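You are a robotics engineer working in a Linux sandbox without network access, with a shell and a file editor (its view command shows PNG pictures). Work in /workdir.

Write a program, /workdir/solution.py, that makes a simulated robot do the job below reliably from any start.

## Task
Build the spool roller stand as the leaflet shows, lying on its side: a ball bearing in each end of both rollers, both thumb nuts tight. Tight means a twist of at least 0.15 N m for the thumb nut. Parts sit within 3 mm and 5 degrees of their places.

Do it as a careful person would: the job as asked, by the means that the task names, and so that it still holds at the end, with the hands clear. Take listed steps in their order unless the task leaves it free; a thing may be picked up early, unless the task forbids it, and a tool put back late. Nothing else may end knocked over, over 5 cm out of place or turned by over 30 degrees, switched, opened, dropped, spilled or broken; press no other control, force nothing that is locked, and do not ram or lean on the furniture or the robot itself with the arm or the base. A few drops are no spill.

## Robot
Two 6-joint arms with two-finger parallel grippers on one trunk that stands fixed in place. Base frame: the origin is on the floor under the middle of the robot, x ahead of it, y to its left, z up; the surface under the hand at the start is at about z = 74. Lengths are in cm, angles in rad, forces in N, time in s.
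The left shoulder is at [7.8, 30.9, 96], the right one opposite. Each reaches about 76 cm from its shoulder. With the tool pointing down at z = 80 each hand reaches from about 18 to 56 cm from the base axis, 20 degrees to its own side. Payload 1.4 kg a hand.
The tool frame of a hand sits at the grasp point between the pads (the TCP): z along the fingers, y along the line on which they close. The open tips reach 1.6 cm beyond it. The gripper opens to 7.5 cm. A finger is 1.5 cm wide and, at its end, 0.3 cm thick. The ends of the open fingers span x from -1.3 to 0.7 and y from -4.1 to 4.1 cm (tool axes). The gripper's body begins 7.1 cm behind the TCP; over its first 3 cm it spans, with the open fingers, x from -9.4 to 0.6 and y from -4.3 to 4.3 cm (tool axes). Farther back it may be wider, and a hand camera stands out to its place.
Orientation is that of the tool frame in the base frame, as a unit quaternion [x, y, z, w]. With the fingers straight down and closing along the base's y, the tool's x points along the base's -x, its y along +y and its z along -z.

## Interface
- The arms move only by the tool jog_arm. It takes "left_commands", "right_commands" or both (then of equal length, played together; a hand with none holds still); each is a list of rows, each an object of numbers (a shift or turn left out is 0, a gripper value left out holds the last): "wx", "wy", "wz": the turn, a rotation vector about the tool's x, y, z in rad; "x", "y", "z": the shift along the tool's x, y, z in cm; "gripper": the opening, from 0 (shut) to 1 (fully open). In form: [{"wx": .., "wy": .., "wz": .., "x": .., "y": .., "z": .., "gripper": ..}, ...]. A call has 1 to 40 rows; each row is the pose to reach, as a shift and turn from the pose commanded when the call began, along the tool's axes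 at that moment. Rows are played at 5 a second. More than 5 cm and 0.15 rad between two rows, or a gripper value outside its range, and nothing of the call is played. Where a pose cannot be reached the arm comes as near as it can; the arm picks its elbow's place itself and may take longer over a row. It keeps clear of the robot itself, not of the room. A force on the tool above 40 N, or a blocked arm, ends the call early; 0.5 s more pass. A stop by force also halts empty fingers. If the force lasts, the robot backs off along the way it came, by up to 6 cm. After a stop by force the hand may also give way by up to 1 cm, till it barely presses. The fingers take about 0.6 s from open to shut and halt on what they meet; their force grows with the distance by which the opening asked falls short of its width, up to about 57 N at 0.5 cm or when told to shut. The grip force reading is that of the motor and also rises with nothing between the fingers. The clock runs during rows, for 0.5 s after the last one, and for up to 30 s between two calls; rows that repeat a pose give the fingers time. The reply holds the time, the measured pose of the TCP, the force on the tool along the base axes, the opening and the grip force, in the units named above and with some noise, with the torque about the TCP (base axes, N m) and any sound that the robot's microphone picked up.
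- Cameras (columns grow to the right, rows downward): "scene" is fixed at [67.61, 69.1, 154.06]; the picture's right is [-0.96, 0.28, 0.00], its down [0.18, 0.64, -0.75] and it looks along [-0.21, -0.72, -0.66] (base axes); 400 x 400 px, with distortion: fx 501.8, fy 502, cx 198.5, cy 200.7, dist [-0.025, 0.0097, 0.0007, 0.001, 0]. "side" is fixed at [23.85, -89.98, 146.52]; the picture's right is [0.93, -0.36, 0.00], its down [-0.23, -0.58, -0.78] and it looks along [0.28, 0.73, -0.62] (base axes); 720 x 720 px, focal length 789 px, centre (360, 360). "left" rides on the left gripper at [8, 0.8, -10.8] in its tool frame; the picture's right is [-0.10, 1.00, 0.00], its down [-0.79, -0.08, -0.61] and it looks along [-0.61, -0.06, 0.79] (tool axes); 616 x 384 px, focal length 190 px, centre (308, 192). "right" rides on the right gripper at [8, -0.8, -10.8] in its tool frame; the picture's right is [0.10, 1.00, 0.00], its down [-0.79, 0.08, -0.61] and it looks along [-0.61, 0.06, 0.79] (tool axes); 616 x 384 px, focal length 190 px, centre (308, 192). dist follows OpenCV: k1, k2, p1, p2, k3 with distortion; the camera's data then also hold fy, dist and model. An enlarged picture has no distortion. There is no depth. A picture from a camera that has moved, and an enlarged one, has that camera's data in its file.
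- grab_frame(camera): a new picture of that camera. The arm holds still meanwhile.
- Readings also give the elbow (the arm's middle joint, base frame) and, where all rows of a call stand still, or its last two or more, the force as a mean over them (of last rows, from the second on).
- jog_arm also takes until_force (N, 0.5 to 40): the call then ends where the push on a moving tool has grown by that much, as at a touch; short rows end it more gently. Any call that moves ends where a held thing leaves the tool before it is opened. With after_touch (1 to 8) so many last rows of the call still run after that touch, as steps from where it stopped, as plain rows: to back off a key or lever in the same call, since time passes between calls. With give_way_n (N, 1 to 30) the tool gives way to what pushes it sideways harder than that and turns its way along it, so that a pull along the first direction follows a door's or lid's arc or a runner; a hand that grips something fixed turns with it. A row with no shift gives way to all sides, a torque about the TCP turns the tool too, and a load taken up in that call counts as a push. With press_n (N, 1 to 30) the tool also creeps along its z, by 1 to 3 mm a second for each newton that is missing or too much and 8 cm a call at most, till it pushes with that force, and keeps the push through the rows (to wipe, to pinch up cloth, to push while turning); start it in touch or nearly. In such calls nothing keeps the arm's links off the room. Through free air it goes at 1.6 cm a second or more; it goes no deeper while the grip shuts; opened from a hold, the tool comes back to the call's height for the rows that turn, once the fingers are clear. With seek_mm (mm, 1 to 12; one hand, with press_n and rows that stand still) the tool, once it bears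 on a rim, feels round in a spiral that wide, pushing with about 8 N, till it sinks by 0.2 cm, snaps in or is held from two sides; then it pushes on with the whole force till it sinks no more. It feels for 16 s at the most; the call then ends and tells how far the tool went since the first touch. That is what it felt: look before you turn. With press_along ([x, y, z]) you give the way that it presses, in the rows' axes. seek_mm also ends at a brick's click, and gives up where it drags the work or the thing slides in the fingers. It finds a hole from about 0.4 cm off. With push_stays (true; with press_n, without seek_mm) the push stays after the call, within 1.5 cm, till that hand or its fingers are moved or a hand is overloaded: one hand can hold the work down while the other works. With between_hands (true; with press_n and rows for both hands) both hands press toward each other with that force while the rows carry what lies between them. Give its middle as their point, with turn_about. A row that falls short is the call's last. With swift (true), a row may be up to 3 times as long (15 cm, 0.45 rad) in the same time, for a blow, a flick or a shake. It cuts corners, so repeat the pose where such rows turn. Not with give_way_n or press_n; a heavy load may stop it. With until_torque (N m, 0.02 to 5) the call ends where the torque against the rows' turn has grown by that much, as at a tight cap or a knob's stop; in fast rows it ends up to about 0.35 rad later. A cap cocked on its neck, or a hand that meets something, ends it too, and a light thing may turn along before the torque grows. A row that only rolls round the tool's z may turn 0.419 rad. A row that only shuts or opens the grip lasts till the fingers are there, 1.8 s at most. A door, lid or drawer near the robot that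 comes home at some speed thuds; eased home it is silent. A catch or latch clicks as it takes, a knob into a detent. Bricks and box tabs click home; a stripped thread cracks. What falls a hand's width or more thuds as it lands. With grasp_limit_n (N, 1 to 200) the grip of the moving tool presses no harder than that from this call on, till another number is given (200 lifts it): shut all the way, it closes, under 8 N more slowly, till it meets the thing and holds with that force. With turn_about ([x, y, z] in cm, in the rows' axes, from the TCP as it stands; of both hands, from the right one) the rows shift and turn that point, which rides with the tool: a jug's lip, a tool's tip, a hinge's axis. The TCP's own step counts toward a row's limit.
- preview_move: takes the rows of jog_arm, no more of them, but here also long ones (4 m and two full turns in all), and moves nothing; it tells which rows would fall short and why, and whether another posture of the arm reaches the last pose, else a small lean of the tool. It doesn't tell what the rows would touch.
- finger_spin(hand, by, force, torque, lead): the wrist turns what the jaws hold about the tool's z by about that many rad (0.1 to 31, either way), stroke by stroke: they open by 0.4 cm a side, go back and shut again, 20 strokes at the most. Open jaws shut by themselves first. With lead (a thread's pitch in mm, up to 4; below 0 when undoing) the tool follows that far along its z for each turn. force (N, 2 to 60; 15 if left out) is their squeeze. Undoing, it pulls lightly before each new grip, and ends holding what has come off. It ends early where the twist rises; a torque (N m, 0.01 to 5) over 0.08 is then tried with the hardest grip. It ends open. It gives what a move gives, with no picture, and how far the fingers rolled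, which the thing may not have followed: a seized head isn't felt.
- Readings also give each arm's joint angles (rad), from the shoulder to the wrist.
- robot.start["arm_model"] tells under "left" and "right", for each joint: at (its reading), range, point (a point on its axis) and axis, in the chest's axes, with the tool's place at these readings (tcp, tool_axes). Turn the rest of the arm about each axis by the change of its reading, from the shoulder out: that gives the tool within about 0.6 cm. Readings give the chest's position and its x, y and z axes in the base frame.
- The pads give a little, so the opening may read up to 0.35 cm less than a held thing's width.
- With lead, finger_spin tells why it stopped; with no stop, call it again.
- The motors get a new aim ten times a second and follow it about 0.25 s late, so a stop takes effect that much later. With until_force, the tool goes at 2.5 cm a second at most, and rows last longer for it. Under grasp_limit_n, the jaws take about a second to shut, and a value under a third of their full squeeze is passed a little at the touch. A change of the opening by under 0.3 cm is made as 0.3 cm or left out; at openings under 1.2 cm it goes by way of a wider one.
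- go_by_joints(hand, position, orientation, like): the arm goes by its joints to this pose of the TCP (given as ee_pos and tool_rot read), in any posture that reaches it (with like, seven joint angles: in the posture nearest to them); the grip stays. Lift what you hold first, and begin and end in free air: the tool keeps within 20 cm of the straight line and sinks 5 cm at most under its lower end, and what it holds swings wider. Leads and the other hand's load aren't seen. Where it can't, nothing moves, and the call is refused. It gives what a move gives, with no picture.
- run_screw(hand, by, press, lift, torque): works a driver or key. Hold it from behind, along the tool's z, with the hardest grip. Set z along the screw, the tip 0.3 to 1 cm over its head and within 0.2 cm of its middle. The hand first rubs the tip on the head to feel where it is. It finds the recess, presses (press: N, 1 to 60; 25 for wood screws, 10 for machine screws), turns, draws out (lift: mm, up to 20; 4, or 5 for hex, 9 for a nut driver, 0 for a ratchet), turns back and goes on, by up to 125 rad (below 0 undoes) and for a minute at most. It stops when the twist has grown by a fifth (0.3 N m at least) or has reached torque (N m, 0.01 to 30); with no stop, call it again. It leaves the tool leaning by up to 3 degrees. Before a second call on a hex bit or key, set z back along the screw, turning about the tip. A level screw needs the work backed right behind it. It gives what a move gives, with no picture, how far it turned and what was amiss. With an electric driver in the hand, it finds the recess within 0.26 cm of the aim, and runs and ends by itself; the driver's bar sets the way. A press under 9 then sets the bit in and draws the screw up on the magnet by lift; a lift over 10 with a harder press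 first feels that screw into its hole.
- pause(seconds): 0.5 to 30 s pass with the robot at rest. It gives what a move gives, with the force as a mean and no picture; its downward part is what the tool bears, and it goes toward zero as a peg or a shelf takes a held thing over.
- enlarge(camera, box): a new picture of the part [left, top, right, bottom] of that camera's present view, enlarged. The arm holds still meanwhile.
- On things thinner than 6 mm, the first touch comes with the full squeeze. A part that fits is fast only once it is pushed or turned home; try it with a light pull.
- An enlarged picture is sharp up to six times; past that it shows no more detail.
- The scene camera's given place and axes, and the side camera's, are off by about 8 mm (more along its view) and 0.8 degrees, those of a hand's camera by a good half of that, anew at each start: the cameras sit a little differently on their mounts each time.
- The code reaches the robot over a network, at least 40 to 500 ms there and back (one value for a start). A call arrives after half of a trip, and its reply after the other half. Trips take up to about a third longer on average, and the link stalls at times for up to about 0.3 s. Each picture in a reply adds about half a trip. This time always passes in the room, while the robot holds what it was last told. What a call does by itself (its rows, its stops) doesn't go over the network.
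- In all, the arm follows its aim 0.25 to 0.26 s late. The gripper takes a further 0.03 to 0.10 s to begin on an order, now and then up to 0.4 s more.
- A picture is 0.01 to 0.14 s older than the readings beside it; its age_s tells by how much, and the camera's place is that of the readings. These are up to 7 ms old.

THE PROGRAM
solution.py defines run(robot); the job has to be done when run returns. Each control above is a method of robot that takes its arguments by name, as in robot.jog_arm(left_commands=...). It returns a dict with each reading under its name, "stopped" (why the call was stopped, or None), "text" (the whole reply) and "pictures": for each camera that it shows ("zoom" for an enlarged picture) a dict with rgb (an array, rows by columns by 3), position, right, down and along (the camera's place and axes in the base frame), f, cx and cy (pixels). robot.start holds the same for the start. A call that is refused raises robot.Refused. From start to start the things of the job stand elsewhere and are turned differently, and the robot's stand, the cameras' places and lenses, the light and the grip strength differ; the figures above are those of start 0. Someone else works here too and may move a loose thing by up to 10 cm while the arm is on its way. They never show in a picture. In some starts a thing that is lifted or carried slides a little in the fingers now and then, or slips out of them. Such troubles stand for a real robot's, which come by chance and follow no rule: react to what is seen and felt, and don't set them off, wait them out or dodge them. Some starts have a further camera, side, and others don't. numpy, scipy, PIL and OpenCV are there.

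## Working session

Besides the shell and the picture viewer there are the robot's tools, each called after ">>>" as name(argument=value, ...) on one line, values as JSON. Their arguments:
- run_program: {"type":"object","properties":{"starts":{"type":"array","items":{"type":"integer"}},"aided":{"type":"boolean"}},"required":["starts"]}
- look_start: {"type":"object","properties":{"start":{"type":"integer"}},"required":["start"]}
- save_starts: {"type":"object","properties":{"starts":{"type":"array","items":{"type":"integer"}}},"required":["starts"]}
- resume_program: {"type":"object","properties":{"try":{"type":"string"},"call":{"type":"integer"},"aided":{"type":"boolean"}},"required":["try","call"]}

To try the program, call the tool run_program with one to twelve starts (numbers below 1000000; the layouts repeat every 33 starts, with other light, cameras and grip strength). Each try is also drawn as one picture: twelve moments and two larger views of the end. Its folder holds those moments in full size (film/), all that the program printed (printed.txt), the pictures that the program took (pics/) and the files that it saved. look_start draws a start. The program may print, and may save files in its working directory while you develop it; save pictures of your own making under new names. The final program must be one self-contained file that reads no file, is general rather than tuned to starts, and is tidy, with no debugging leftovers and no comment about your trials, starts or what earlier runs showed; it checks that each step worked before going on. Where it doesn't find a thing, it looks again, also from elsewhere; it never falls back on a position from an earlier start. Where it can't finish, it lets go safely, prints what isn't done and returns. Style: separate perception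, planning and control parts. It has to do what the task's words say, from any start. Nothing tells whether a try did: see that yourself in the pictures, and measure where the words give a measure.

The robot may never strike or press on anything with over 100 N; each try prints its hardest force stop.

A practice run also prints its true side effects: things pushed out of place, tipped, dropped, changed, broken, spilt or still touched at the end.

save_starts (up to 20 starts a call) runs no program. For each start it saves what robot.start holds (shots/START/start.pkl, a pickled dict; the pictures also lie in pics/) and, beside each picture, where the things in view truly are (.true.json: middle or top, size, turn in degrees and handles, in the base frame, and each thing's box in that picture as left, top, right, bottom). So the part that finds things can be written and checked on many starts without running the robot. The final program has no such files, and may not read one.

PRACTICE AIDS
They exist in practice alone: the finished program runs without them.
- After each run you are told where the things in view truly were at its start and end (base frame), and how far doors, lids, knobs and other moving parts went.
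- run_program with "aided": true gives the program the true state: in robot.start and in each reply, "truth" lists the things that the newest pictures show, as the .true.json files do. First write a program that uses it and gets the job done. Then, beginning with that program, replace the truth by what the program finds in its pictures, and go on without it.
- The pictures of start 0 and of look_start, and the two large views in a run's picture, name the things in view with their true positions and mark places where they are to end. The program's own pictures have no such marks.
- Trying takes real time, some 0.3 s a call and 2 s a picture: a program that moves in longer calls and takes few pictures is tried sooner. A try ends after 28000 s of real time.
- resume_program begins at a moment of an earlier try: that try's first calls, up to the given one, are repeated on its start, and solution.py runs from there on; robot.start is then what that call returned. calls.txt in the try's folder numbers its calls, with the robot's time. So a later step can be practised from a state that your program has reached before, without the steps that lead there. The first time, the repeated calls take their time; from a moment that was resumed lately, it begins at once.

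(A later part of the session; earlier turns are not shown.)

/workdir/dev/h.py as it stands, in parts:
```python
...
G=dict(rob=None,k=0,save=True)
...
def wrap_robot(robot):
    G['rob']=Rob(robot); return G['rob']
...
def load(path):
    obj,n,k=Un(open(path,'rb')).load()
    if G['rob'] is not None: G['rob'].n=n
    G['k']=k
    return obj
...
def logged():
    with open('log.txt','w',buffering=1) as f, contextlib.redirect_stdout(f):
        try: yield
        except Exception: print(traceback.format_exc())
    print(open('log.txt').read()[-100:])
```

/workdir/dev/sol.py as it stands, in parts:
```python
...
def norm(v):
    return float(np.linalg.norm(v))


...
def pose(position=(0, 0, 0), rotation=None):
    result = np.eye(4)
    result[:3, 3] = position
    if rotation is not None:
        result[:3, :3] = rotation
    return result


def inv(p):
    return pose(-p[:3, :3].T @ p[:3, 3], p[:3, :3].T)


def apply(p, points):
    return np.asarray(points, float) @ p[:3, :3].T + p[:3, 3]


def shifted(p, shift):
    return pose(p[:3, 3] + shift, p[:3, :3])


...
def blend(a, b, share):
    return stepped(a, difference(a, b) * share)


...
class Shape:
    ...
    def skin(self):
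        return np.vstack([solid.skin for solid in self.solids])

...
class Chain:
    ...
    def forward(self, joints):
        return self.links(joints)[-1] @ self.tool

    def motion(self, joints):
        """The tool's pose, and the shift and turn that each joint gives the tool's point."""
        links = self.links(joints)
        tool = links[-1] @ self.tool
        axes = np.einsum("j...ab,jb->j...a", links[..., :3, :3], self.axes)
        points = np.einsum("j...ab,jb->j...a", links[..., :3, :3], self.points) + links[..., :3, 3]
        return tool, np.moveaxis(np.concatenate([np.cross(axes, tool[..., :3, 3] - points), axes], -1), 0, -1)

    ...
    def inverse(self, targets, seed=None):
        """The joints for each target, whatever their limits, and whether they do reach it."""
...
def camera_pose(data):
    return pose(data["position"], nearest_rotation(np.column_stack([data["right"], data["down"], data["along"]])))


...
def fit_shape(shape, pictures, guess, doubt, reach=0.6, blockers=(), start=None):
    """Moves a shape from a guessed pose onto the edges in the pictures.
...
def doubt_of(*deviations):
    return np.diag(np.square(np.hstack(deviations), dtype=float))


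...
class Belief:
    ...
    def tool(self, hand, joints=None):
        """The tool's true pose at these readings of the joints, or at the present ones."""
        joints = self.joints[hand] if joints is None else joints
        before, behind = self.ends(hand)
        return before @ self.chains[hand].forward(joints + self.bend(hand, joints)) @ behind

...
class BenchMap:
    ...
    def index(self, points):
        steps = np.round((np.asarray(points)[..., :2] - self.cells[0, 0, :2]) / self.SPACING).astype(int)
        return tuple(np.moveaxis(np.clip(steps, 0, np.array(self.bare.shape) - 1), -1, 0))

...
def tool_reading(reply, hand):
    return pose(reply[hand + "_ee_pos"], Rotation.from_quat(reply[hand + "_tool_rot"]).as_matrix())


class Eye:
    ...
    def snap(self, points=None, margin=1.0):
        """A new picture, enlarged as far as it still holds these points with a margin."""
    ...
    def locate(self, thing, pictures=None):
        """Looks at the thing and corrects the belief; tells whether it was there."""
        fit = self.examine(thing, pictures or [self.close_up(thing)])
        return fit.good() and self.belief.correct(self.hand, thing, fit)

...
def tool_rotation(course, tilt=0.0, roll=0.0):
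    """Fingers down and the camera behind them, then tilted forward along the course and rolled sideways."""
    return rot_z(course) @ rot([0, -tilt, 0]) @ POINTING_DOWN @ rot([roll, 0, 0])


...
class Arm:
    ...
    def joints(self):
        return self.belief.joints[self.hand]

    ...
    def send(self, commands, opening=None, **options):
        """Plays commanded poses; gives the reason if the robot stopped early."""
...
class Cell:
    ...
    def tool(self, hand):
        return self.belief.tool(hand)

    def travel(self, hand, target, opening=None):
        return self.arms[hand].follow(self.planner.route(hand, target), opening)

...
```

```bash
cd /workdir && cat > solution.py <<'E'
import sys,os,pickle; sys.path.insert(0,'/workdir/dev')
import h as H, sol as S, numpy as np
def run(robot):
  with H.logged():
    H.G.update(verbose=False,save=False)
    rob=H.wrap_robot(robot); cell,F=H.load('/workdir/runs/013_start10/ck_step1.pkl'); b=cell.belief; stand=F.stand; hand='right'
    arm=cell.arms[hand]; eye=cell.eyes[hand]; ch=arm.chain
    cell.travel(hand,S.pose(stand.place+[0,0,13.5],S.tool_rotation(.8,15*S.DEG)),7.5); eye.locate(stand)
    print(arm.play*1e3,arm.bias*1e3,arm.joints)
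    nominal=None
    def look():
        nonlocal nominal
        P=eye.snap(S.apply(stand.pose,stand.shape.skin()),1); raw=rob.last['pictures']['zoom']; cam=S.camera_pose(raw)
        if nominal is None: nominal=S.inv(S.tool_reading(rob.last,hand))@cam
        q=ch.inverse(cam@S.inv(nominal),arm.joints)[0]; q2=ch.inverse(S.tool_reading(rob.last,hand),arm.joints)[0]
        f=S.fit_shape(stand.shape,[P],stand.pose,S.doubt_of([1]*3,[.05]*3),.4)
        tip=S.apply(stand.pose@S.inv(f.pose)@b.tool(hand),[0,0,1.6])
        return q,q2,tip
    c0=arm.joints.copy(); out=[]
    for j in range(6):
        q0,q20,t0=look(); M=ch.motion(q0)[1][:3,j]
        print('joint',j+1,'lever',S.norm(M))
        for d,rows in [(30,3),(30,10)]+[(v,2) for v in (26,22,18,14,10,6,2,-2,-6,-10)]+[(-10,10),(-10,20),(-7,2),(-4,2),(0,2),(0,20)]:
            c=c0.copy(); c[j]+=d/1e3; arm.send([ch.forward(c)]*rows); q,q2,t=look()
            print(f'  cmd {d:4d} rows {rows:2d} pic {(q-c0)[j]*1e3:6.1f} read {(q2-c0)[j]*1e3:6.1f} true {((t-t0)@M/(M@M)+(q0-c0)[j])*1e3:6.1f} others',np.round((q-c0)*1e3,1))
E
```

```text
(no output)
```

>>> resume_program(try="013_start10", call=195)

```text
start 10: the program ran to its end; ended at 380 s after 3 calls; force stops 0; side effects: none; picture: runs/014_start10/film.png
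truly, at the start (base frame, cm): axle plate middle [35.2, -3.2, 79.0], turned -61.0 degrees; ball bearing middle [34.7, 32.8, 75.9], turned -97.0 degrees; flanged roller middle [53.5, 11.5, 77.7], turned 169.0 degrees; ball bearing middle [33.4, 22.5, 75.9], turned -97.0 degrees; ball bearing middle [34.0, 27.6, 75.9], turned -97.0 degrees; flanged roller middle [44.8, 36.3, 77.7], turned 14.0 degrees; ball bearing middle [32.8, 17.3, 75.9], turned -97.0 degrees; cross brace middle [54.9, -34.5, 79.0], turned -63.0 degrees; side plate middle [52.1, -19.4, 75.6], turned -88.0 degrees; thumb nut middle [38.3, -20.4, 74.7], turned -29.0 degrees; thumb nut middle [27.4, -18.7, 74.7], turned 50.0 degrees; peg board middle [33.7, 25.1, 75.1], turned -97.0 degrees; plate rest middle [52.1, -19.4, 74.6], turned -88.0 degrees; brace holder middle [54.9, -34.5, 74.6], turned -63.0 degrees
truly, at the end (base frame, cm): axle plate middle [35.2, -3.2, 79.0], turned -62.0 degrees; ball bearing middle [32.8, 1.4, 75.3], turned -152.0 degrees; flanged roller middle [53.5, 11.5, 77.7], turned 169.0 degrees; ball bearing middle [33.6, 22.5, 75.9], turned -97.0 degrees; ball bearing middle [34.2, 27.6, 75.9], turned -97.0 degrees; flanged roller middle [44.8, 36.3, 77.7], turned 14.0 degrees; ball bearing middle [37.7, -7.8, 75.3], turned -123.0 degrees; cross brace middle [54.9, -34.5, 79.0], turned -63.0 degrees; side plate middle [52.1, -19.4, 75.6], turned -88.0 degrees; thumb nut middle [38.3, -20.4, 74.7], turned -29.0 degrees; thumb nut middle [27.4, -18.7, 74.7], turned 50.0 degrees; plate rest middle [52.1, -19.4, 74.6], turned -88.0 degrees; peg board middle [33.9, 25.0, 75.1], turned -97.0 degrees; leaflet middle [73.0, 1.8, 87.3], turned -77.0 degrees; brace holder middle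 [54.9, -34.5, 74.6], turned -63.0 degrees
hand + "_tool_rot"]).as_matrix())
                ~~~~~^^^^^^^^^^^^^^^^^^
KeyError: 'right_ee_pos'
```

```bash
cd /workdir && cat runs/014_start10/log.txt | cut -c1-160 
```

```text
[ 2.86  3.7   7.75 11.31  9.17  9.84] [ 0.29 -2.18  2.22 -2.28  0.32  1.06] [ 0.75  0.43  1.7   0.71  1.52 -0.03]
Traceback (most recent call last):
  File "/workdir/dev/h.py", line 99, in logged
    try: yield
         ^^^^^
  File "solution.py", line 21, in run
    q0,q20,t0=look(); M=ch.motion(q0)[1][:3,j]
              ~~~~^^
  File "solution.py", line 14, in look
    if nominal is None: nominal=S.inv(S.tool_reading(rob.last,hand))@cam
                                      ~~~~~~~~~~~~~~^^^^^^^^^^^^^^^
  File "/workdir/dev/sol.py", line 1058, in tool_reading
    return pose(reply[hand + "_ee_pos"], Rotation.from_quat(reply[hand + "_tool_rot"]).as_matrix())
                ~~~~~^^^^^^^^^^^^^^^^^^
KeyError: 'right_ee_pos'
```

```bash
cd /workdir && sed -i 's/S.tool_reading(rob.last,hand)/S.tool_reading(arm.reply,hand)/g' solution.py
```

```text
(no output)
```

>>> resume_program(try="013_start10", call=195)

```text
start 10: the program ran to its end; ended at 604 s after 224 calls; force stops 0; side effects: none; picture: runs/015_start10/film.png
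truly, at the start (base frame, cm): axle plate middle [35.2, -3.2, 79.0], turned -61.0 degrees; ball bearing middle [34.7, 32.8, 75.9], turned -97.0 degrees; flanged roller middle [53.5, 11.5, 77.7], turned 169.0 degrees; ball bearing middle [33.4, 22.5, 75.9], turned -97.0 degrees; ball bearing middle [34.0, 27.6, 75.9], turned -97.0 degrees; flanged roller middle [44.8, 36.3, 77.7], turned 14.0 degrees; ball bearing middle [32.8, 17.3, 75.9], turned -97.0 degrees; cross brace middle [54.9, -34.5, 79.0], turned -63.0 degrees; side plate middle [52.1, -19.4, 75.6], turned -88.0 degrees; thumb nut middle [38.3, -20.4, 74.7], turned -29.0 degrees; thumb nut middle [27.4, -18.7, 74.7], turned 50.0 degrees; peg board middle [33.7, 25.1, 75.1], turned -97.0 degrees; plate rest middle [52.1, -19.4, 74.6], turned -88.0 degrees; brace holder middle [54.9, -34.5, 74.6], turned -63.0 degrees
truly, at the end (base frame, cm): axle plate middle [35.2, -3.2, 79.0], turned -62.0 degrees; ball bearing middle [32.8, 1.4, 75.3], turned -152.0 degrees; flanged roller middle [53.5, 11.5, 77.7], turned 169.0 degrees; ball bearing middle [33.6, 22.5, 75.9], turned -97.0 degrees; ball bearing middle [34.2, 27.6, 75.9], turned -97.0 degrees; flanged roller middle [44.8, 36.3, 77.7], turned 14.0 degrees; ball bearing middle [37.7, -7.8, 75.3], turned -123.0 degrees; cross brace middle [54.9, -34.5, 79.0], turned -63.0 degrees; side plate middle [52.1, -19.4, 75.6], turned -88.0 degrees; thumb nut middle [38.3, -20.4, 74.7], turned -29.0 degrees; thumb nut middle [27.4, -18.7, 74.7], turned 50.0 degrees; plate rest middle [52.1, -19.4, 74.6], turned -88.0 degrees; peg board middle [33.9, 25.0, 75.1], turned -97.0 degrees; leaflet middle [73.0, 1.8, 87.3], turned -77.0 degrees; brace holder middle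 [54.9, -34.5, 74.6], turned -63.0 degrees
  7.7]
  cmd    0 rows 20 pic    8.2 read    6.3 true   12.0 others [-0.5  1.3  2.3 -4.   2.6  8.2]
```

```bash
cd /workdir && cat runs/015_start10/log.txt | cut -c1-160 
```

```text
[ 2.86  3.7   7.75 11.31  9.17  9.84] [ 0.29 -2.18  2.22 -2.28  0.32  1.06] [ 0.75  0.43  1.7   0.71  1.52 -0.03]
joint 1 lever 39.84431439604402
  cmd   30 rows  3 pic   28.0 read   27.3 true   26.5 others [28.   0.8 -1.4  1.  -0.6  0.8]
  cmd   30 rows 10 pic   28.0 read   27.5 true   26.8 others [28.   1.  -1.9  0.8 -0.6  0.8]
  cmd   26 rows  2 pic   24.4 read   24.3 true   26.6 others [24.4  0.9 -1.9  0.6 -0.7  0.2]
  cmd   22 rows  2 pic   21.1 read   21.6 true   25.8 others [21.1  0.7 -1.6  0.7 -1.  -0.2]
  cmd   18 rows  2 pic   17.0 read   17.0 true   21.7 others [17.   0.7 -1.2  0.2 -1.2 -0.4]
  cmd   14 rows  2 pic   13.8 read   13.5 true   17.8 others [13.8  1.1 -1.3  0.  -0.5  0.5]
  cmd   10 rows  2 pic    9.8 read    9.6 true   14.2 others [ 9.8  1.6 -2.8  1.4 -0.9  0.1]
  cmd    6 rows  2 pic    5.6 read    5.0 true   10.5 others [ 5.6  0.5 -1.9  0.6 -1.  -0.4]
  cmd    2 rows  2 pic    1.8 read    2.0 true    6.5 others [ 1.8  1.7 -2.2  0.1 -0.3  0.3]
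  cmd   -2 rows  2 pic   -2.9 read   -3.2 true    1.6 others [-2.9  0.4 -0.8 -0.  -0.9 -0.3]
  cmd   -6 rows  2 pic   -7.0 read   -6.8 true   -2.8 others [-7.   1.2 -1.8  0.5 -0.7 -0.4]
  cmd  -10 rows  2 pic  -10.1 read   -9.5 true   -5.3 others [-10.1   0.1  -0.9   0.9  -0.1  -0.2]
  cmd  -10 rows 10 pic  -10.2 read   -9.9 true   -5.6 others [-10.2   0.1  -1.    1.   -0.    0. ]
  cmd  -10 rows 20 pic  -10.5 read  -10.2 true   -6.2 others [-10.5  -0.1  -0.7   0.9   0.    0. ]
  cmd   -7 rows  2 pic   -7.3 read   -7.0 true   -6.1 others [-7.3  0.2 -1.3  0.5 -0.1  0.5]
  cmd   -4 rows  2 pic   -5.1 read   -5.6 true   -7.2 others [-5.1  0.6 -1.  -0.  -0.1  0.6]
  cmd    0 rows  2 pic   -0.1 read   -0.1 true   -2.1 others [-0.1  0.1 -0.2 -0.2  0.   0.9]
  cmd    0 rows 20 pic   -0.1 read    0.3 true   -1.3 others [-0.1  0.3 -1.   0.1  0.   0.9]
joint 2 lever 38.757512847219246
  cmd   30 rows  3 pic   24.2 read   25.3 true   22.7 others [ 1.4 24.2 -0.7 -0.8  0.7  0.5]
  cmd   30 rows 10 pic   24.7 read   24.8 true   23.6 others [ 1.6 24.7 -0.4 -0.9  0.8  0.6]
  cmd   26 rows  2 pic   24.4 read   23.7 true   23.8 others [ 0.5 24.4 -0.9 -0.6  0.7  0.4]
  cmd   22 rows  2 pic   24.6 read   25.4 true   20.0 others [-0.5 24.6 -5.8 -0.3 -0.1  0.4]
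  cmd   18 rows  2 pic   23.5 read   22.8 true   20.3 others [-1.  23.5 -5.1 -0.4 -0.3  0.2]
  cmd   14 rows  2 pic   21.8 read   22.8 true   18.7 others [-1.3 21.8 -6.4  1.6 -0.6 -0.4]
  cmd   10 rows  2 pic   15.6 read   17.1 true   15.7 others [-0.7 15.6 -3.6  2.  -0.1  0.6]
  cmd    6 rows  2 pic   13.7 read   13.4 true   13.0 others [-1.2 13.7 -4.6  2.3 -0.2  0.1]
  cmd    2 rows  2 pic   10.8 read   11.0 true   10.5 others [-1.1 10.8 -4.6  2.5  0.2  0. ]
  cmd   -2 rows  2 pic    7.5 read    9.4 true    6.8 others [-1.4  7.5 -4.7  2.2  0.4  0.2]
  cmd   -6 rows  2 pic    2.9 read    4.2 true    1.9 others [-1.4  2.9 -5.5  2.7 -0.1  0. ]
  cmd  -10 rows  2 pic   -0.5 read   -0.5 true   -3.1 others [-1.5 -0.5 -6.7  2.4  0.4  0.2]
  cmd  -10 rows 10 pic   -0.9 read   -0.6 true   -3.9 others [-1.7 -0.9 -7.1  2.5  0.4  0. ]
  cmd  -10 rows 20 pic   -1.7 read   -0.8 true   -5.2 others [-1.5 -1.7 -7.5  2.8  0.5  0.2]
  cmd   -7 rows  2 pic   -1.4 read   -0.2 true   -4.4 others [-1.3 -1.4 -5.8  2.3  0.5  0.2]
  cmd   -4 rows  2 pic   -1.9 read   -2.3 true   -0.6 others [-0.8 -1.9 -1.3  2.3  0.2  0.2]
  cmd    0 rows  2 pic   -0.3 read   -0.0 true   -0.9 others [-1.5 -0.3 -1.6  2.1 -0.1 -0. ]
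  cmd    0 rows 20 pic    0.4 read    1.0 true   -1.0 others [-1.5  0.4 -2.7  2.2 -0.1  0.1]
joint 3 lever 41.91022454725298
  cmd   30 rows  3 pic   27.3 read   25.6 true   28.2 others [ 0.9 -0.  27.3  2.1  1.1  0.7]
  cmd   30 rows 10 pic   28.0 read   27.2 true   28.8 others [ 0.9 -0.1 28.   2.   1.1  0.7]
  cmd   26 rows  2 pic   24.5 read   23.8 true   25.3 others [ 0.1  0.6 24.5  1.5  0.7 -0.1]
  cmd   22 rows  2 pic   21.2 read   19.1 true   22.3 others [-0.7  0.2 21.2  1.3 -0.2  0.4]
  cmd   18 rows  2 pic   14.6 read   13.6 true   15.1 others [-1.2  0.8 14.6  1.7  0.1 -0. ]
  cmd   14 rows  2 pic   11.1 read    8.9 true   11.5 others [-1.4  0.5 11.1  1.3 -0.1  0.1]
  cmd   10 rows  2 pic    6.5 read    4.3 true    6.8 others [-1.5  0.8  6.5  1.7  0.3  0.2]
  cmd    6 rows  2 pic    3.0 read    0.8 true    2.4 others [-2.7  1.   3.   0.7 -0.2 -0.3]
  cmd    2 rows  2 pic   -1.8 read   -4.2 true   -0.8 others [-2.4  2.2 -1.8  1.4  0.1  0.1]
  cmd   -2 rows  2 pic    2.1 read    0.4 true    1.4 others [-0.5  0.3  2.1 -1.1  0.7  0.8]
  cmd   -6 rows  2 pic   -3.1 read   -4.0 true   -3.5 others [-1.8  1.7 -3.1 -1.8  0.5  0.2]
  cmd  -10 rows  2 pic   -7.2 read   -9.4 true   -7.8 others [-0.2  1.  -7.2 -1.4  0.5  0.3]
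  cmd  -10 rows 10 pic   -7.2 read   -5.2 true   -7.8 others [-0.2  0.9 -7.2 -1.5  0.6  0.3]
  cmd  -10 rows 20 pic   -7.0 read   -5.5 true   -7.9 others [-0.2  0.8 -7.  -1.7  0.6  0.3]
  cmd   -7 rows  2 pic   -3.2 read   -3.7 true   -4.1 others [ 0.3  0.3 -3.2 -1.8  0.8  0.7]
  cmd   -4 rows  2 pic   -1.7 read   -1.3 true   -2.6 others [-0.   0.5 -1.7 -1.9  0.5  0.6]
  cmd    0 rows  2 pic    6.1 read    3.0 true    3.8 others [-2.  -0.6  6.1 -2.4  0.1 -0.1]
  cmd    0 rows 20 pic    6.0 read    4.1 true    3.1 others [-1.8 -1.   6.  -2.6  0.1  0. ]
joint 4 lever 24.414987009866767
  cmd   30 rows  3 pic   22.0 read   22.5 true   17.7 others [ 0.2  0.3  1.2 22.   1.1  0.6]
  cmd   30 rows 10 pic   22.1 read   23.4 true   16.6 others [ 0.2  0.4  0.6 22.1  1.1  0.6]
  cmd   26 rows  2 pic   23.5 read   25.7 true   10.6 others [ 0.6  2.4 -5.4 23.5  1.2  0.7]
  cmd   22 rows  2 pic   23.3 read   24.3 true   20.0 others [-1.4  0.3  1.4 23.3  0.4  0.5]
  cmd   18 rows  2 pic   21.0 read   19.5 true   17.3 others [ 1.   1.3  1.  21.   0.8  1.4]
  cmd   14 rows  2 pic   21.9 read   22.1 true   14.1 others [-0.8  2.7 -2.9 21.9  0.4  0.6]
  cmd   10 rows  2 pic   20.4 read   19.9 true   12.0 others [-1.7  2.7 -3.1 20.4  0.4  0.4]
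  cmd    6 rows  2 pic    9.0 read    6.5 true    6.7 others [0.3 1.7 1.7 9.  1.4 1. ]
  cmd    2 rows  2 pic    8.7 read    8.0 true    4.9 others [-0.1  2.2  0.8  8.7  1.4  0.9]
  cmd   -2 rows  2 pic    0.1 read    2.0 true   -8.3 others [1.7 0.6 0.3 0.1 1.6 0.7]
  cmd   -6 rows  2 pic   -0.4 read    2.1 true   -8.2 others [ 1.5  1.2  0.3 -0.4  1.5  0.7]
  cmd  -10 rows  2 pic   -0.0 read    0.2 true  -10.0 others [ 0.8  3.  -3.2 -0.   1.4  0.7]
  cmd  -10 rows 10 pic   -0.4 read    1.0 true  -11.9 others [ 0.8  3.1 -3.5 -0.4  1.4  0.7]
  cmd  -10 rows 20 pic   -0.4 read   -1.3 true  -12.1 others [ 0.9  3.8 -4.7 -0.4  1.4  0.7]
  cmd   -7 rows  2 pic   -3.4 read    0.2 true  -12.1 others [ 0.4  2.9 -1.5 -3.4  1.3  0.6]
  cmd   -4 rows  2 pic   -6.1 read   -3.6 true   -9.7 others [ 0.1  1.2  3.2 -6.1  1.   0.8]
  cmd    0 rows  2 pic   -5.8 read   -4.1 true   -9.0 others [-0.4  1.4  2.9 -5.8  0.7  0.8]
  cmd    0 rows 20 pic   -5.6 read   -2.5 true  -10.9 others [-0.4  1.2  2.2 -5.6  0.7  0.8]
joint 5 lever 16.63892640754528
  cmd   30 rows  3 pic   29.3 read   28.1 true   29.2 others [ 1.9  3.3 -3.9 -4.1 29.3  1.5]
  cmd   30 rows 10 pic   29.5 read   30.8 true   29.3 others [ 1.8  3.8 -4.8 -4.1 29.5  1.4]
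  cmd   26 rows  2 pic   28.3 read   28.6 true   29.4 others [-0.3  2.3  6.  -4.9 28.3  0.4]
  cmd   22 rows  2 pic   28.1 read   27.9 true   29.5 others [ 1.7  2.1  6.5 -5.7 28.1  0.8]
  cmd   18 rows  2 pic   25.9 read   27.1 true   29.4 others [-0.4  3.   0.1 -5.5 25.9  1. ]
  cmd   14 rows  2 pic   25.9 read   26.6 true   29.1 others [ 1.3  3.1 -0.1 -5.4 25.9  1.2]
  cmd   10 rows  2 pic   25.4 read   24.0 true   29.1 others [ 1.9  1.7  2.4 -5.1 25.4  1. ]
  cmd    6 rows  2 pic   17.1 read   17.5 true   19.9 others [ 0.3  2.3  2.4 -5.6 17.1  1.4]
  cmd    2 rows  2 pic   16.9 read   15.4 true   20.8 others [ 0.2  2.2  2.5 -5.7 16.9  1.4]
  cmd   -2 rows  2 pic    9.3 read    8.9 true   11.3 others [-0.   2.6  0.8 -4.6  9.3  0.7]
  cmd   -6 rows  2 pic    9.0 read    9.5 true   11.2 others [ 1.2  2.5  0.7 -4.8  9.   0.7]
  cmd  -10 rows  2 pic    0.1 read    0.7 true    1.8 others [-1.7  1.7  1.9 -5.7  0.1  0.8]
  cmd  -10 rows 10 pic   -0.0 read    0.7 true    2.0 others [-1.7  1.4  1.8 -5.5 -0.   0.8]
  cmd  -10 rows 20 pic   -0.2 read    1.6 true    1.9 others [-1.6  1.3  1.4 -5.4 -0.2  1. ]
  cmd   -7 rows  2 pic    0.0 read   -0.3 true    1.9 others [-2.2  0.9  5.1 -5.8  0.   1.1]
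  cmd   -4 rows  2 pic    1.6 read    2.6 true    1.2 others [ 1.1  1.9 -1.7 -4.8  1.6  1.5]
  cmd    0 rows  2 pic    1.6 read    1.6 true    1.8 others [ 0.4  2.2 -1.2 -5.2  1.6  1.4]
  cmd    0 rows 20 pic    1.6 read    1.6 true    1.2 others [ 0.3  2.2 -0.6 -5.2  1.6  1.4]
joint 6 lever 4.391001984533488
  cmd   30 rows  3 pic   18.6 read   18.2 true   17.6 others [-0.3  1.3  4.4 -4.9  1.7 18.6]
  cmd   30 rows 10 pic   18.7 read   18.3 true   18.0 others [-0.4  1.3  4.4 -5.   1.7 18.7]
  cmd   26 rows  2 pic   18.9 read   18.3 true   16.2 others [-0.2  1.   4.9 -5.2  1.8 18.9]
  cmd   22 rows  2 pic   19.7 read   18.6 true   19.0 others [ 1.5  2.1 -0.  -5.1  2.4 19.7]
  cmd   18 rows  2 pic   19.2 read   18.2 true   18.0 others [ 0.   0.9  3.6 -5.5  2.1 19.2]
  cmd   14 rows  2 pic   19.2 read   18.2 true   19.0 others [ 0.1  0.8  3.7 -5.6  2.1 19.2]
  cmd   10 rows  2 pic   19.0 read   18.4 true   19.3 others [-0.1  0.9  3.2 -5.3  2.  19. ]
  cmd    6 rows  2 pic   18.4 read   17.6 true   18.8 others [-0.4  1.1  3.3 -5.5  1.5 18.4]
  cmd    2 rows  2 pic   18.4 read   15.1 true   19.1 others [ 2.6  1.2  3.2 -5.5  3.3 18.4]
  cmd   -2 rows  2 pic    9.6 read    8.3 true   10.1 others [ 2.9  1.6  3.3 -6.1  3.3  9.6]
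  cmd   -6 rows  2 pic    9.2 read    8.0 true    2.2 others [ 2.7  1.8  2.5 -5.8  3.3  9.2]
  cmd  -10 rows  2 pic    8.7 read    8.0 true    8.0 others [ 2.1  1.9  2.3 -5.9  3.3  8.7]
  cmd  -10 rows 10 pic    8.0 read    6.1 true    9.2 others [ 1.4  2.7  1.  -5.8  2.9  8. ]
  cmd  -10 rows 20 pic    7.8 read    6.3 true    5.4 others [ 1.5  2.9  0.6 -6.   3.1  7.8]
  cmd   -7 rows  2 pic    7.8 read    6.3 true   12.4 others [ 1.6  2.8  0.6 -6.1  3.1  7.8]
  cmd   -4 rows  2 pic    7.6 read    6.1 true   12.2 others [ 1.4  2.9  0.  -5.6  3.   7.6]
  cmd    0 rows  2 pic    7.7 read    6.1 true   13.0 others [ 1.6  3.2 -0.3 -5.5  3.1  7.7]
  cmd    0 rows 20 pic    8.2 read    6.3 true   12.0 others [-0.5  1.3  2.3 -4.   2.6  8.2]
```

```bash
cd /workdir && python3 - <<'E'
s=open('solution.py').read()
a=s.index("    c0=arm.joints.copy()")
s=s[:a]+'''    look(); c0=arm.joints.copy(); C=ch.forward(c0)
    def go(tag,T,rows=2,**k):
        arm.send([S.blend(arm.command,T,(i+1)/rows) for i in range(rows)],**k); q,q2,t=look(); c=ch.inverse(T,c0)[0]
        print(tag.ljust(10),'cmd',np.round((c-c0)*1e3,0),'err',np.round((q-c)*1e3,1),'tcp',np.round((ch.forward(q)[:3,3]-T[:3,3])*10,1),'true',np.round((t-S.apply(T,[0,0,1.6]))*10,1))
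    for amp in (0,.001,.01,.05):
        for k in range(5): go(f'x{amp}',S.shifted(C,[amp*(k%2),0,0]))
    for k in range(1,11): go('z.05',S.shifted(C,[0,0,-.05*k]))
    for k in range(1,9): go('z.2',S.shifted(C,[0,0,-.5-.2*k]))
    for rep in range(3):
        go('up',S.shifted(C,[0,0,1]),4)
        for k in range(3): go('z1 slow',S.shifted(C,[0,0,-k]),8)
    for rep in range(3):
        go('up',S.shifted(C,[0,0,1]),4)
        for k in range(3): go('z1 fast',S.shifted(C,[0,0,-k]),1)
'''
open('solution.py','w').write(s)
E
```

```text
(no output)
```

>>> resume_program(try="013_start10", call=195)

```text
start 10: the program ran to its end; ended at 483 s after 127 calls; force stops 0; side effects: none; picture: runs/016_start10/film.png
truly, at the start (base frame, cm): axle plate middle [35.2, -3.2, 79.0], turned -61.0 degrees; ball bearing middle [34.7, 32.8, 75.9], turned -97.0 degrees; flanged roller middle [53.5, 11.5, 77.7], turned 169.0 degrees; ball bearing middle [33.4, 22.5, 75.9], turned -97.0 degrees; ball bearing middle [34.0, 27.6, 75.9], turned -97.0 degrees; flanged roller middle [44.8, 36.3, 77.7], turned 14.0 degrees; ball bearing middle [32.8, 17.3, 75.9], turned -97.0 degrees; cross brace middle [54.9, -34.5, 79.0], turned -63.0 degrees; side plate middle [52.1, -19.4, 75.6], turned -88.0 degrees; thumb nut middle [38.3, -20.4, 74.7], turned -29.0 degrees; thumb nut middle [27.4, -18.7, 74.7], turned 50.0 degrees; peg board middle [33.7, 25.1, 75.1], turned -97.0 degrees; plate rest middle [52.1, -19.4, 74.6], turned -88.0 degrees; brace holder middle [54.9, -34.5, 74.6], turned -63.0 degrees
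truly, at the end (base frame, cm): axle plate middle [35.2, -3.2, 79.0], turned -62.0 degrees; ball bearing middle [32.8, 1.4, 75.3], turned -152.0 degrees; flanged roller middle [53.5, 11.5, 77.7], turned 169.0 degrees; ball bearing middle [33.6, 22.5, 75.9], turned -97.0 degrees; ball bearing middle [34.2, 27.6, 75.9], turned -97.0 degrees; flanged roller middle [44.8, 36.3, 77.7], turned 14.0 degrees; ball bearing middle [37.7, -7.8, 75.3], turned -123.0 degrees; cross brace middle [54.9, -34.5, 79.0], turned -63.0 degrees; side plate middle [52.1, -19.4, 75.6], turned -88.0 degrees; thumb nut middle [38.3, -20.4, 74.7], turned -29.0 degrees; thumb nut middle [27.4, -18.7, 74.7], turned 50.0 degrees; plate rest middle [52.1, -19.4, 74.6], turned -88.0 degrees; peg board middle [33.9, 25.0, 75.1], turned -97.0 degrees; leaflet middle [73.0, 1.8, 87.3], turned -77.0 degrees; brace holder middle [54.9, -34.5, 74.6], turned -63.0 degrees
 45. -72.   0.   0.] err [-1.7 -1.5 -8.7 13.4 -0.2 -0.1] tcp [ 0.3 -0.6  2.5] true [ 3.3 -7.4 -0.8]
```

```bash
cd /workdir && cat runs/016_start10/log.txt | cut -c1-160 
```

```text
[ 2.94  3.92  7.51 10.93  9.41 10.16] [ 0.49 -1.67  1.65 -1.4   0.87  1.81] [ 0.75  0.43  1.7   0.71  1.52 -0.03]
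x0         cmd [0. 0. 0. 0. 0. 0.] err [-0.7  1.1 -2.3  0.3 -0.6 -0.1] tcp [0.6 0.2 0.2] true [ 4.2 -6.9 -3.8]
x0         cmd [0. 0. 0. 0. 0. 0.] err [-0.7  1.  -2.2  0.2 -0.5 -0.1] tcp [0.6 0.2 0.2] true [ 4.1 -6.9 -3.7]
x0         cmd [0. 0. 0. 0. 0. 0.] err [-0.7  0.9 -2.2  0.1 -0.6 -0.1] tcp [0.6 0.3 0.2] true [ 4.2 -6.8 -3.7]
x0         cmd [0. 0. 0. 0. 0. 0.] err [-0.7  0.9 -2.1  0.  -0.5 -0.1] tcp [0.6 0.3 0.2] true [ 4.3 -7.3 -3.7]
x0         cmd [0. 0. 0. 0. 0. 0.] err [-0.9  0.9 -2.7  0.4 -0.3 -0.2] tcp [0.7 0.2 0.3] true [ 4.2 -6.7 -3.7]
x0.001     cmd [0. 0. 0. 0. 0. 0.] err [-0.7  1.  -3.2  0.8 -0.2 -0. ] tcp [0.7 0.3 0.5] true [ 4.2 -6.7 -3.7]
x0.001     cmd [0. 0. 0. 0. 0. 0.] err [-0.7  1.  -3.2  0.8 -0.2  0. ] tcp [0.7 0.3 0.5] true [ 4.3 -6.7 -3.7]
x0.001     cmd [0. 0. 0. 0. 0. 0.] err [-0.7  1.  -3.1  0.7 -0.3 -0. ] tcp [0.7 0.4 0.5] true [ 4.3 -6.7 -3.7]
x0.001     cmd [0. 0. 0. 0. 0. 0.] err [-0.7  0.9 -3.1  0.7 -0.2  0. ] tcp [0.7 0.4 0.5] true [ 4.3 -6.7 -3.7]
x0.001     cmd [0. 0. 0. 0. 0. 0.] err [-0.7  0.9 -3.1  0.7 -0.2  0. ] tcp [0.7 0.4 0.5] true [ 4.3 -6.7 -3.7]
x0.01      cmd [0. 0. 0. 0. 0. 0.] err [-0.7  0.9 -3.1  0.7 -0.2  0. ] tcp [0.7 0.4 0.5] true [ 4.3 -6.7 -3.7]
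x0.01      cmd [-0.  0. -0.  0. -0. -0.] err [-0.5  0.7 -2.7  0.6 -0.2  0.2] tcp [0.6 0.4 0.5] true [ 4.2 -6.6 -3.7]
x0.01      cmd [0. 0. 0. 0. 0. 0.] err [-0.7  0.9 -3.1  0.7 -0.2  0. ] tcp [0.7 0.4 0.5] true [ 4.3 -6.6 -3.7]
x0.01      cmd [-0.  0. -0.  0. -0. -0.] err [-0.5  0.7 -2.7  0.6 -0.2  0.2] tcp [0.6 0.4 0.5] true [ 4.2 -6.7 -3.7]
x0.01      cmd [0. 0. 0. 0. 0. 0.] err [-0.7  1.  -3.1  0.7 -0.2  0. ] tcp [0.7 0.3 0.5] true [ 4.4 -6.9 -3.7]
x0.05      cmd [0. 0. 0. 0. 0. 0.] err [-0.7  1.  -3.1  0.7 -0.2  0. ] tcp [0.7 0.3 0.5] true [ 4.3 -6.7 -3.7]
x0.05      cmd [-1.  1. -2.  1. -0. -1.] err [ 0.2 -0.3 -1.  -0.3  0.   0.9] tcp [0.2 0.3 0.4] true [ 3.8 -6.7 -3.7]
x0.05      cmd [0. 0. 0. 0. 0. 0.] err [-0.7  1.1 -2.9  0.3 -0.2  0. ] tcp [0.7 0.3 0.4] true [ 4.3 -6.7 -3.7]
x0.05      cmd [-1.  1. -2.  1. -0. -1.] err [ 0.2 -0.2 -1.  -0.2  0.1  0.8] tcp [0.2 0.3 0.4] true [ 3.8 -6.7 -3.7]
x0.05      cmd [0. 0. 0. 0. 0. 0.] err [-0.7  1.1 -3.   0.4 -0.2  0. ] tcp [0.7 0.3 0.4] true [ 4.3 -6.7 -3.7]
z.05       cmd [-0.  1.  1. -2. -0. -0.] err [-1.3  0.4 -0.9  2.1 -0.6 -0.8] tcp [ 0.1 -0.5  0. ] true [ 3.7 -7.7 -4. ]
z.05       cmd [-0.  1.  2. -4. -0. -0.] err [-1.3 -0.6 -1.5  3.8 -0.6 -0.8] tcp [ 0.  -0.6  0.5] true [ 3.6 -7.5 -3.6]
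z.05       cmd [-0.  2.  4. -5. -0. -0.] err [-1.6 -0.1 -2.8  5.3 -0.6 -0.7] tcp [ 0.1 -0.7  0.7] true [ 3.6 -7.4 -3.2]
z.05       cmd [-0.  2.  5. -7. -0. -0.] err [-1.6 -0.8 -4.   7.1 -0.6 -0.7] tcp [ 0.1 -0.7  1.2] true [ 3.6 -7.4 -2.7]
z.05       cmd [-0.  3.  6. -9. -0. -0.] err [-1.4 -0.6 -5.2  7.7 -0.5 -0.4] tcp [ 0.2 -0.4  1.4] true [ 3.7 -7.3 -2.2]
z.05       cmd [ -0.   4.   7. -11.  -0.  -0.] err [-1.4 -1.3 -5.7  9.3 -0.6 -0.3] tcp [ 0.1 -0.6  1.8] true [ 3.7 -7.3 -1.9]
z.05       cmd [ -0.   4.   8. -13.   0.   0.] err [-1.9 -1.3 -6.3  9.3 -0.6 -0.5] tcp [ 0.4 -0.5  1.9] true [ 3.8 -7.2 -1.6]
z.05       cmd [  0.   5.  10. -14.   0.   0.] err [-2.2 -2.  -7.5 11.1 -0.5 -0.7] tcp [ 0.5 -0.7  2.4] true [ 3.8 -7.2 -1.4]
z.05       cmd [  0.   6.  11. -16.   0.   0.] err [-2.1  0.4 -7.9  9.5 -0.3 -0.2] tcp [ 0.7 -0.4  1.7] true [ 3.9 -7.1 -2.1]
z.05       cmd [  0.   6.  12. -18.   0.   0.] err [-2.1  0.2 -9.1 11.4 -0.3 -0.2] tcp [ 0.7 -0.4  2. ] true [ 3.8 -7.2 -1.8]
z.2        cmd [  0.   9.  17. -25.   0.   0.] err [-0.8 -1.4 -7.5 11.8 -0.1  0.1] tcp [-0.  -0.4  2.2] true [ 3.7 -7.6 -1.8]
z.2        cmd [  0.  11.  21. -33.   0.   0.] err [-0.8 -1.5 -7.8 12.3 -0.2  0.1] tcp [-0.  -0.4  2.3] true [ 3.5 -7.5 -1.4]
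z.2        cmd [  0.  14.  26. -40.   0.   0.] err [ 0.3 -0.2 -7.4 11.4 -0.2  0.4] tcp [-0.3 -0.1  1.7] true [ 3.3 -7.4 -2. ]
z.2        cmd [  0.  17.  30. -47.   0.   0.] err [-0.8 -2.  -5.4 10.3 -0.2  0.5] tcp [-0.2 -0.5  1.9] true [ 3.  -7.7 -1.7]
z.2        cmd [  0.  20.  34. -54.   0.   0.] err [-1.5 -3.3 -6.7 12.3 -0.4 -0.2] tcp [ 0.1 -0.7  2.7] true [ 3.  -7.6 -0.9]
z.2        cmd [  0.  22.  39. -61.   0.   0.] err [-0.9 -2.7 -4.9 10.1 -0.2  0.3] tcp [-0.2 -0.6  2. ] true [ 2.8 -7.7 -1.3]
z.2        cmd [  0.  25.  43. -68.   0.   0.] err [-1.3 -2.3 -4.9  9.1 -0.1  0.2] tcp [ 0.1 -0.6  1.9] true [ 3.  -7.5 -1.5]
z.2        cmd [  0.  28.  47. -75.   0.   0.] err [ 0.1 -1.8 -7.5 10.9 -0.1  0.4] tcp [0.  0.1 2.3] true [ 3.4 -7.3 -1.2]
up         cmd [  0. -11. -25.  36.   0.   0.] err [-1.5  5.8  0.  -6.5 -0.2 -0.2] tcp [ 1.2  0.4 -2. ] true [ 4.3 -6.9 -6.8]
z1 slow    cmd [0. 0. 0. 0. 0. 0.] err [-1.8 -1.8 -4.1  8.2 -0.5 -0.2] tcp [ 0.1 -0.8  1.6] true [ 3.4 -7.7 -2. ]
z1 slow    cmd [  0.  13.  23. -36.   0.   0.] err [-0.9 -2.9 -4.9 10.7 -0.2  0.3] tcp [-0.3 -0.7  2.1] true [ 2.8 -7.8 -1.4]
z1 slow    cmd [  0.  27.  45. -72.   0.   0.] err [-1.6 -2.  -7.2 10.7 -0.1  0.3] tcp [ 0.5 -0.4  2.3] true [ 3.5 -7.2 -1.3]
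up         cmd [  0. -11. -25.  36.   0.   0.] err [-0.4  8.8 -4.9 -5.2 -0.2 -0.2] tcp [ 1.7  1.4 -1.9] true [ 5.4 -6.2 -6.9]
z1 slow    cmd [0. 0. 0. 0. 0. 0.] err [-1.3  0.1 -7.7 11.3 -0.4 -0.5] tcp [ 0.1 -0.5  1.7] true [ 3.6 -7.5 -1.9]
z1 slow    cmd [  0.  13.  23. -36.   0.   0.] err [-0.5 -1.2 -4.4 10.2 -0.2 -0.3] tcp [-0.6 -0.7  1.3] true [ 2.8 -7.9 -2.2]
z1 slow    cmd [  0.  27.  45. -72.   0.   0.] err [-1.2 -3.  -5.2  9.9 -0.3 -0.2] tcp [ 0.1 -0.5  2.2] true [ 3.1 -7.6 -1.2]
up         cmd [  0. -11. -25.  36.   0.   0.] err [-0.7  7.1 -1.9 -6.1 -0.5 -0.8] tcp [ 1.3  0.9 -2. ] true [ 4.9 -6.4 -6.9]
z1 slow    cmd [0. 0. 0. 0. 0. 0.] err [-2.6 -1.2 -9.4 13.7 -0.3 -0.9] tcp [ 0.6 -0.9  2.6] true [ 3.6 -7.3 -1.1]
z1 slow    cmd [  0.  13.  23. -36.   0.   0.] err [-2.  -2.8 -6.3 12.3 -0.6 -0.3] tcp [ 0.  -0.9  2.4] true [ 3.1 -7.8 -1.2]
z1 slow    cmd [  0.  27.  45. -72.   0.   0.] err [-1.9 -2.6 -7.8 12.6 -0.3 -0.2] tcp [ 0.4 -0.6  2.7] true [ 3.3 -7.5 -1. ]
up         cmd [  0. -11. -25.  36.   0.   0.] err [ 0.   5.4  1.4 -7.5 -0.3 -0.4] tcp [ 0.7  0.7 -2.2] true [ 4. -7. -7.]
z1 fast    cmd [0. 0. 0. 0. 0. 0.] err [ 0.1 -2.5 -4.8 11.  -0.   0.2] tcp [-0.7 -0.6  1.9] true [ 3.1 -8.5 -1.8]
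z1 fast    cmd [  0.  13.  23. -36.   0.   0.] err [-1.4 -0.2 -9.8 14.  -0.2 -0.1] tcp [ 0.3 -0.5  2.3] true [ 3.3 -7.5 -1.3]
z1 fast    cmd [  0.  27.  45. -72.   0.   0.] err [-0.8 -1.8 -9.1 14.1 -0.2  0.1] tcp [ 0.1 -0.3  2.7] true [ 3.  -7.7 -0.8]
up         cmd [  0. -11. -25.  36.   0.   0.] err [ 0.4  5.6 -1.  -5.6 -0.3 -0. ] tcp [ 0.8  1.  -1.7] true [ 4.4 -6.6 -6.6]
z1 fast    cmd [0. 0. 0. 0. 0. 0.] err [-1.2 -3.7 -3.5 12.  -0.3 -0.1] tcp [-0.8 -1.3  2. ] true [ 2.7 -8.4 -1.8]
z1 fast    cmd [  0.  13.  23. -36.   0.   0.] err [-0.8 -1.4 -8.  13.5 -0.2  0. ] tcp [-0.2 -0.6  2.3] true [ 3.  -7.8 -1.2]
z1 fast    cmd [  0.  27.  45. -72.   0.   0.] err [-0.6 -4.6 -6.4 13.6 -0.2  0.6] tcp [-0.4 -0.6  3. ] true [ 2.8 -7.8 -0.3]
up         cmd [  0. -11. -25.  36.   0.   0.] err [-2.4  6.2 -1.4 -5.8 -0.2 -0.8] tcp [ 1.7  0.2 -1.8] true [ 4.6 -6.4 -6.6]
z1 fast    cmd [0. 0. 0. 0. 0. 0.] err [-0.5 -3.5 -3.6 11.4 -0.2 -0.3] tcp [-0.8 -1.   1.9] true [ 2.9 -8.2 -1.6]
z1 fast    cmd [  0.  13.  23. -36.   0.   0.] err [ -2.    0.6 -14.   17.3  -0.2  -0.3] tcp [ 0.8 -0.3  3. ] true [ 3.8 -7.2 -0.8]
z1 fast    cmd [  0.  27.  45. -72.   0.   0.] err [-1.7 -1.5 -8.7 13.4 -0.2 -0.1] tcp [ 0.3 -0.6  2.5] true [ 3.3 -7.4 -0.8]
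```

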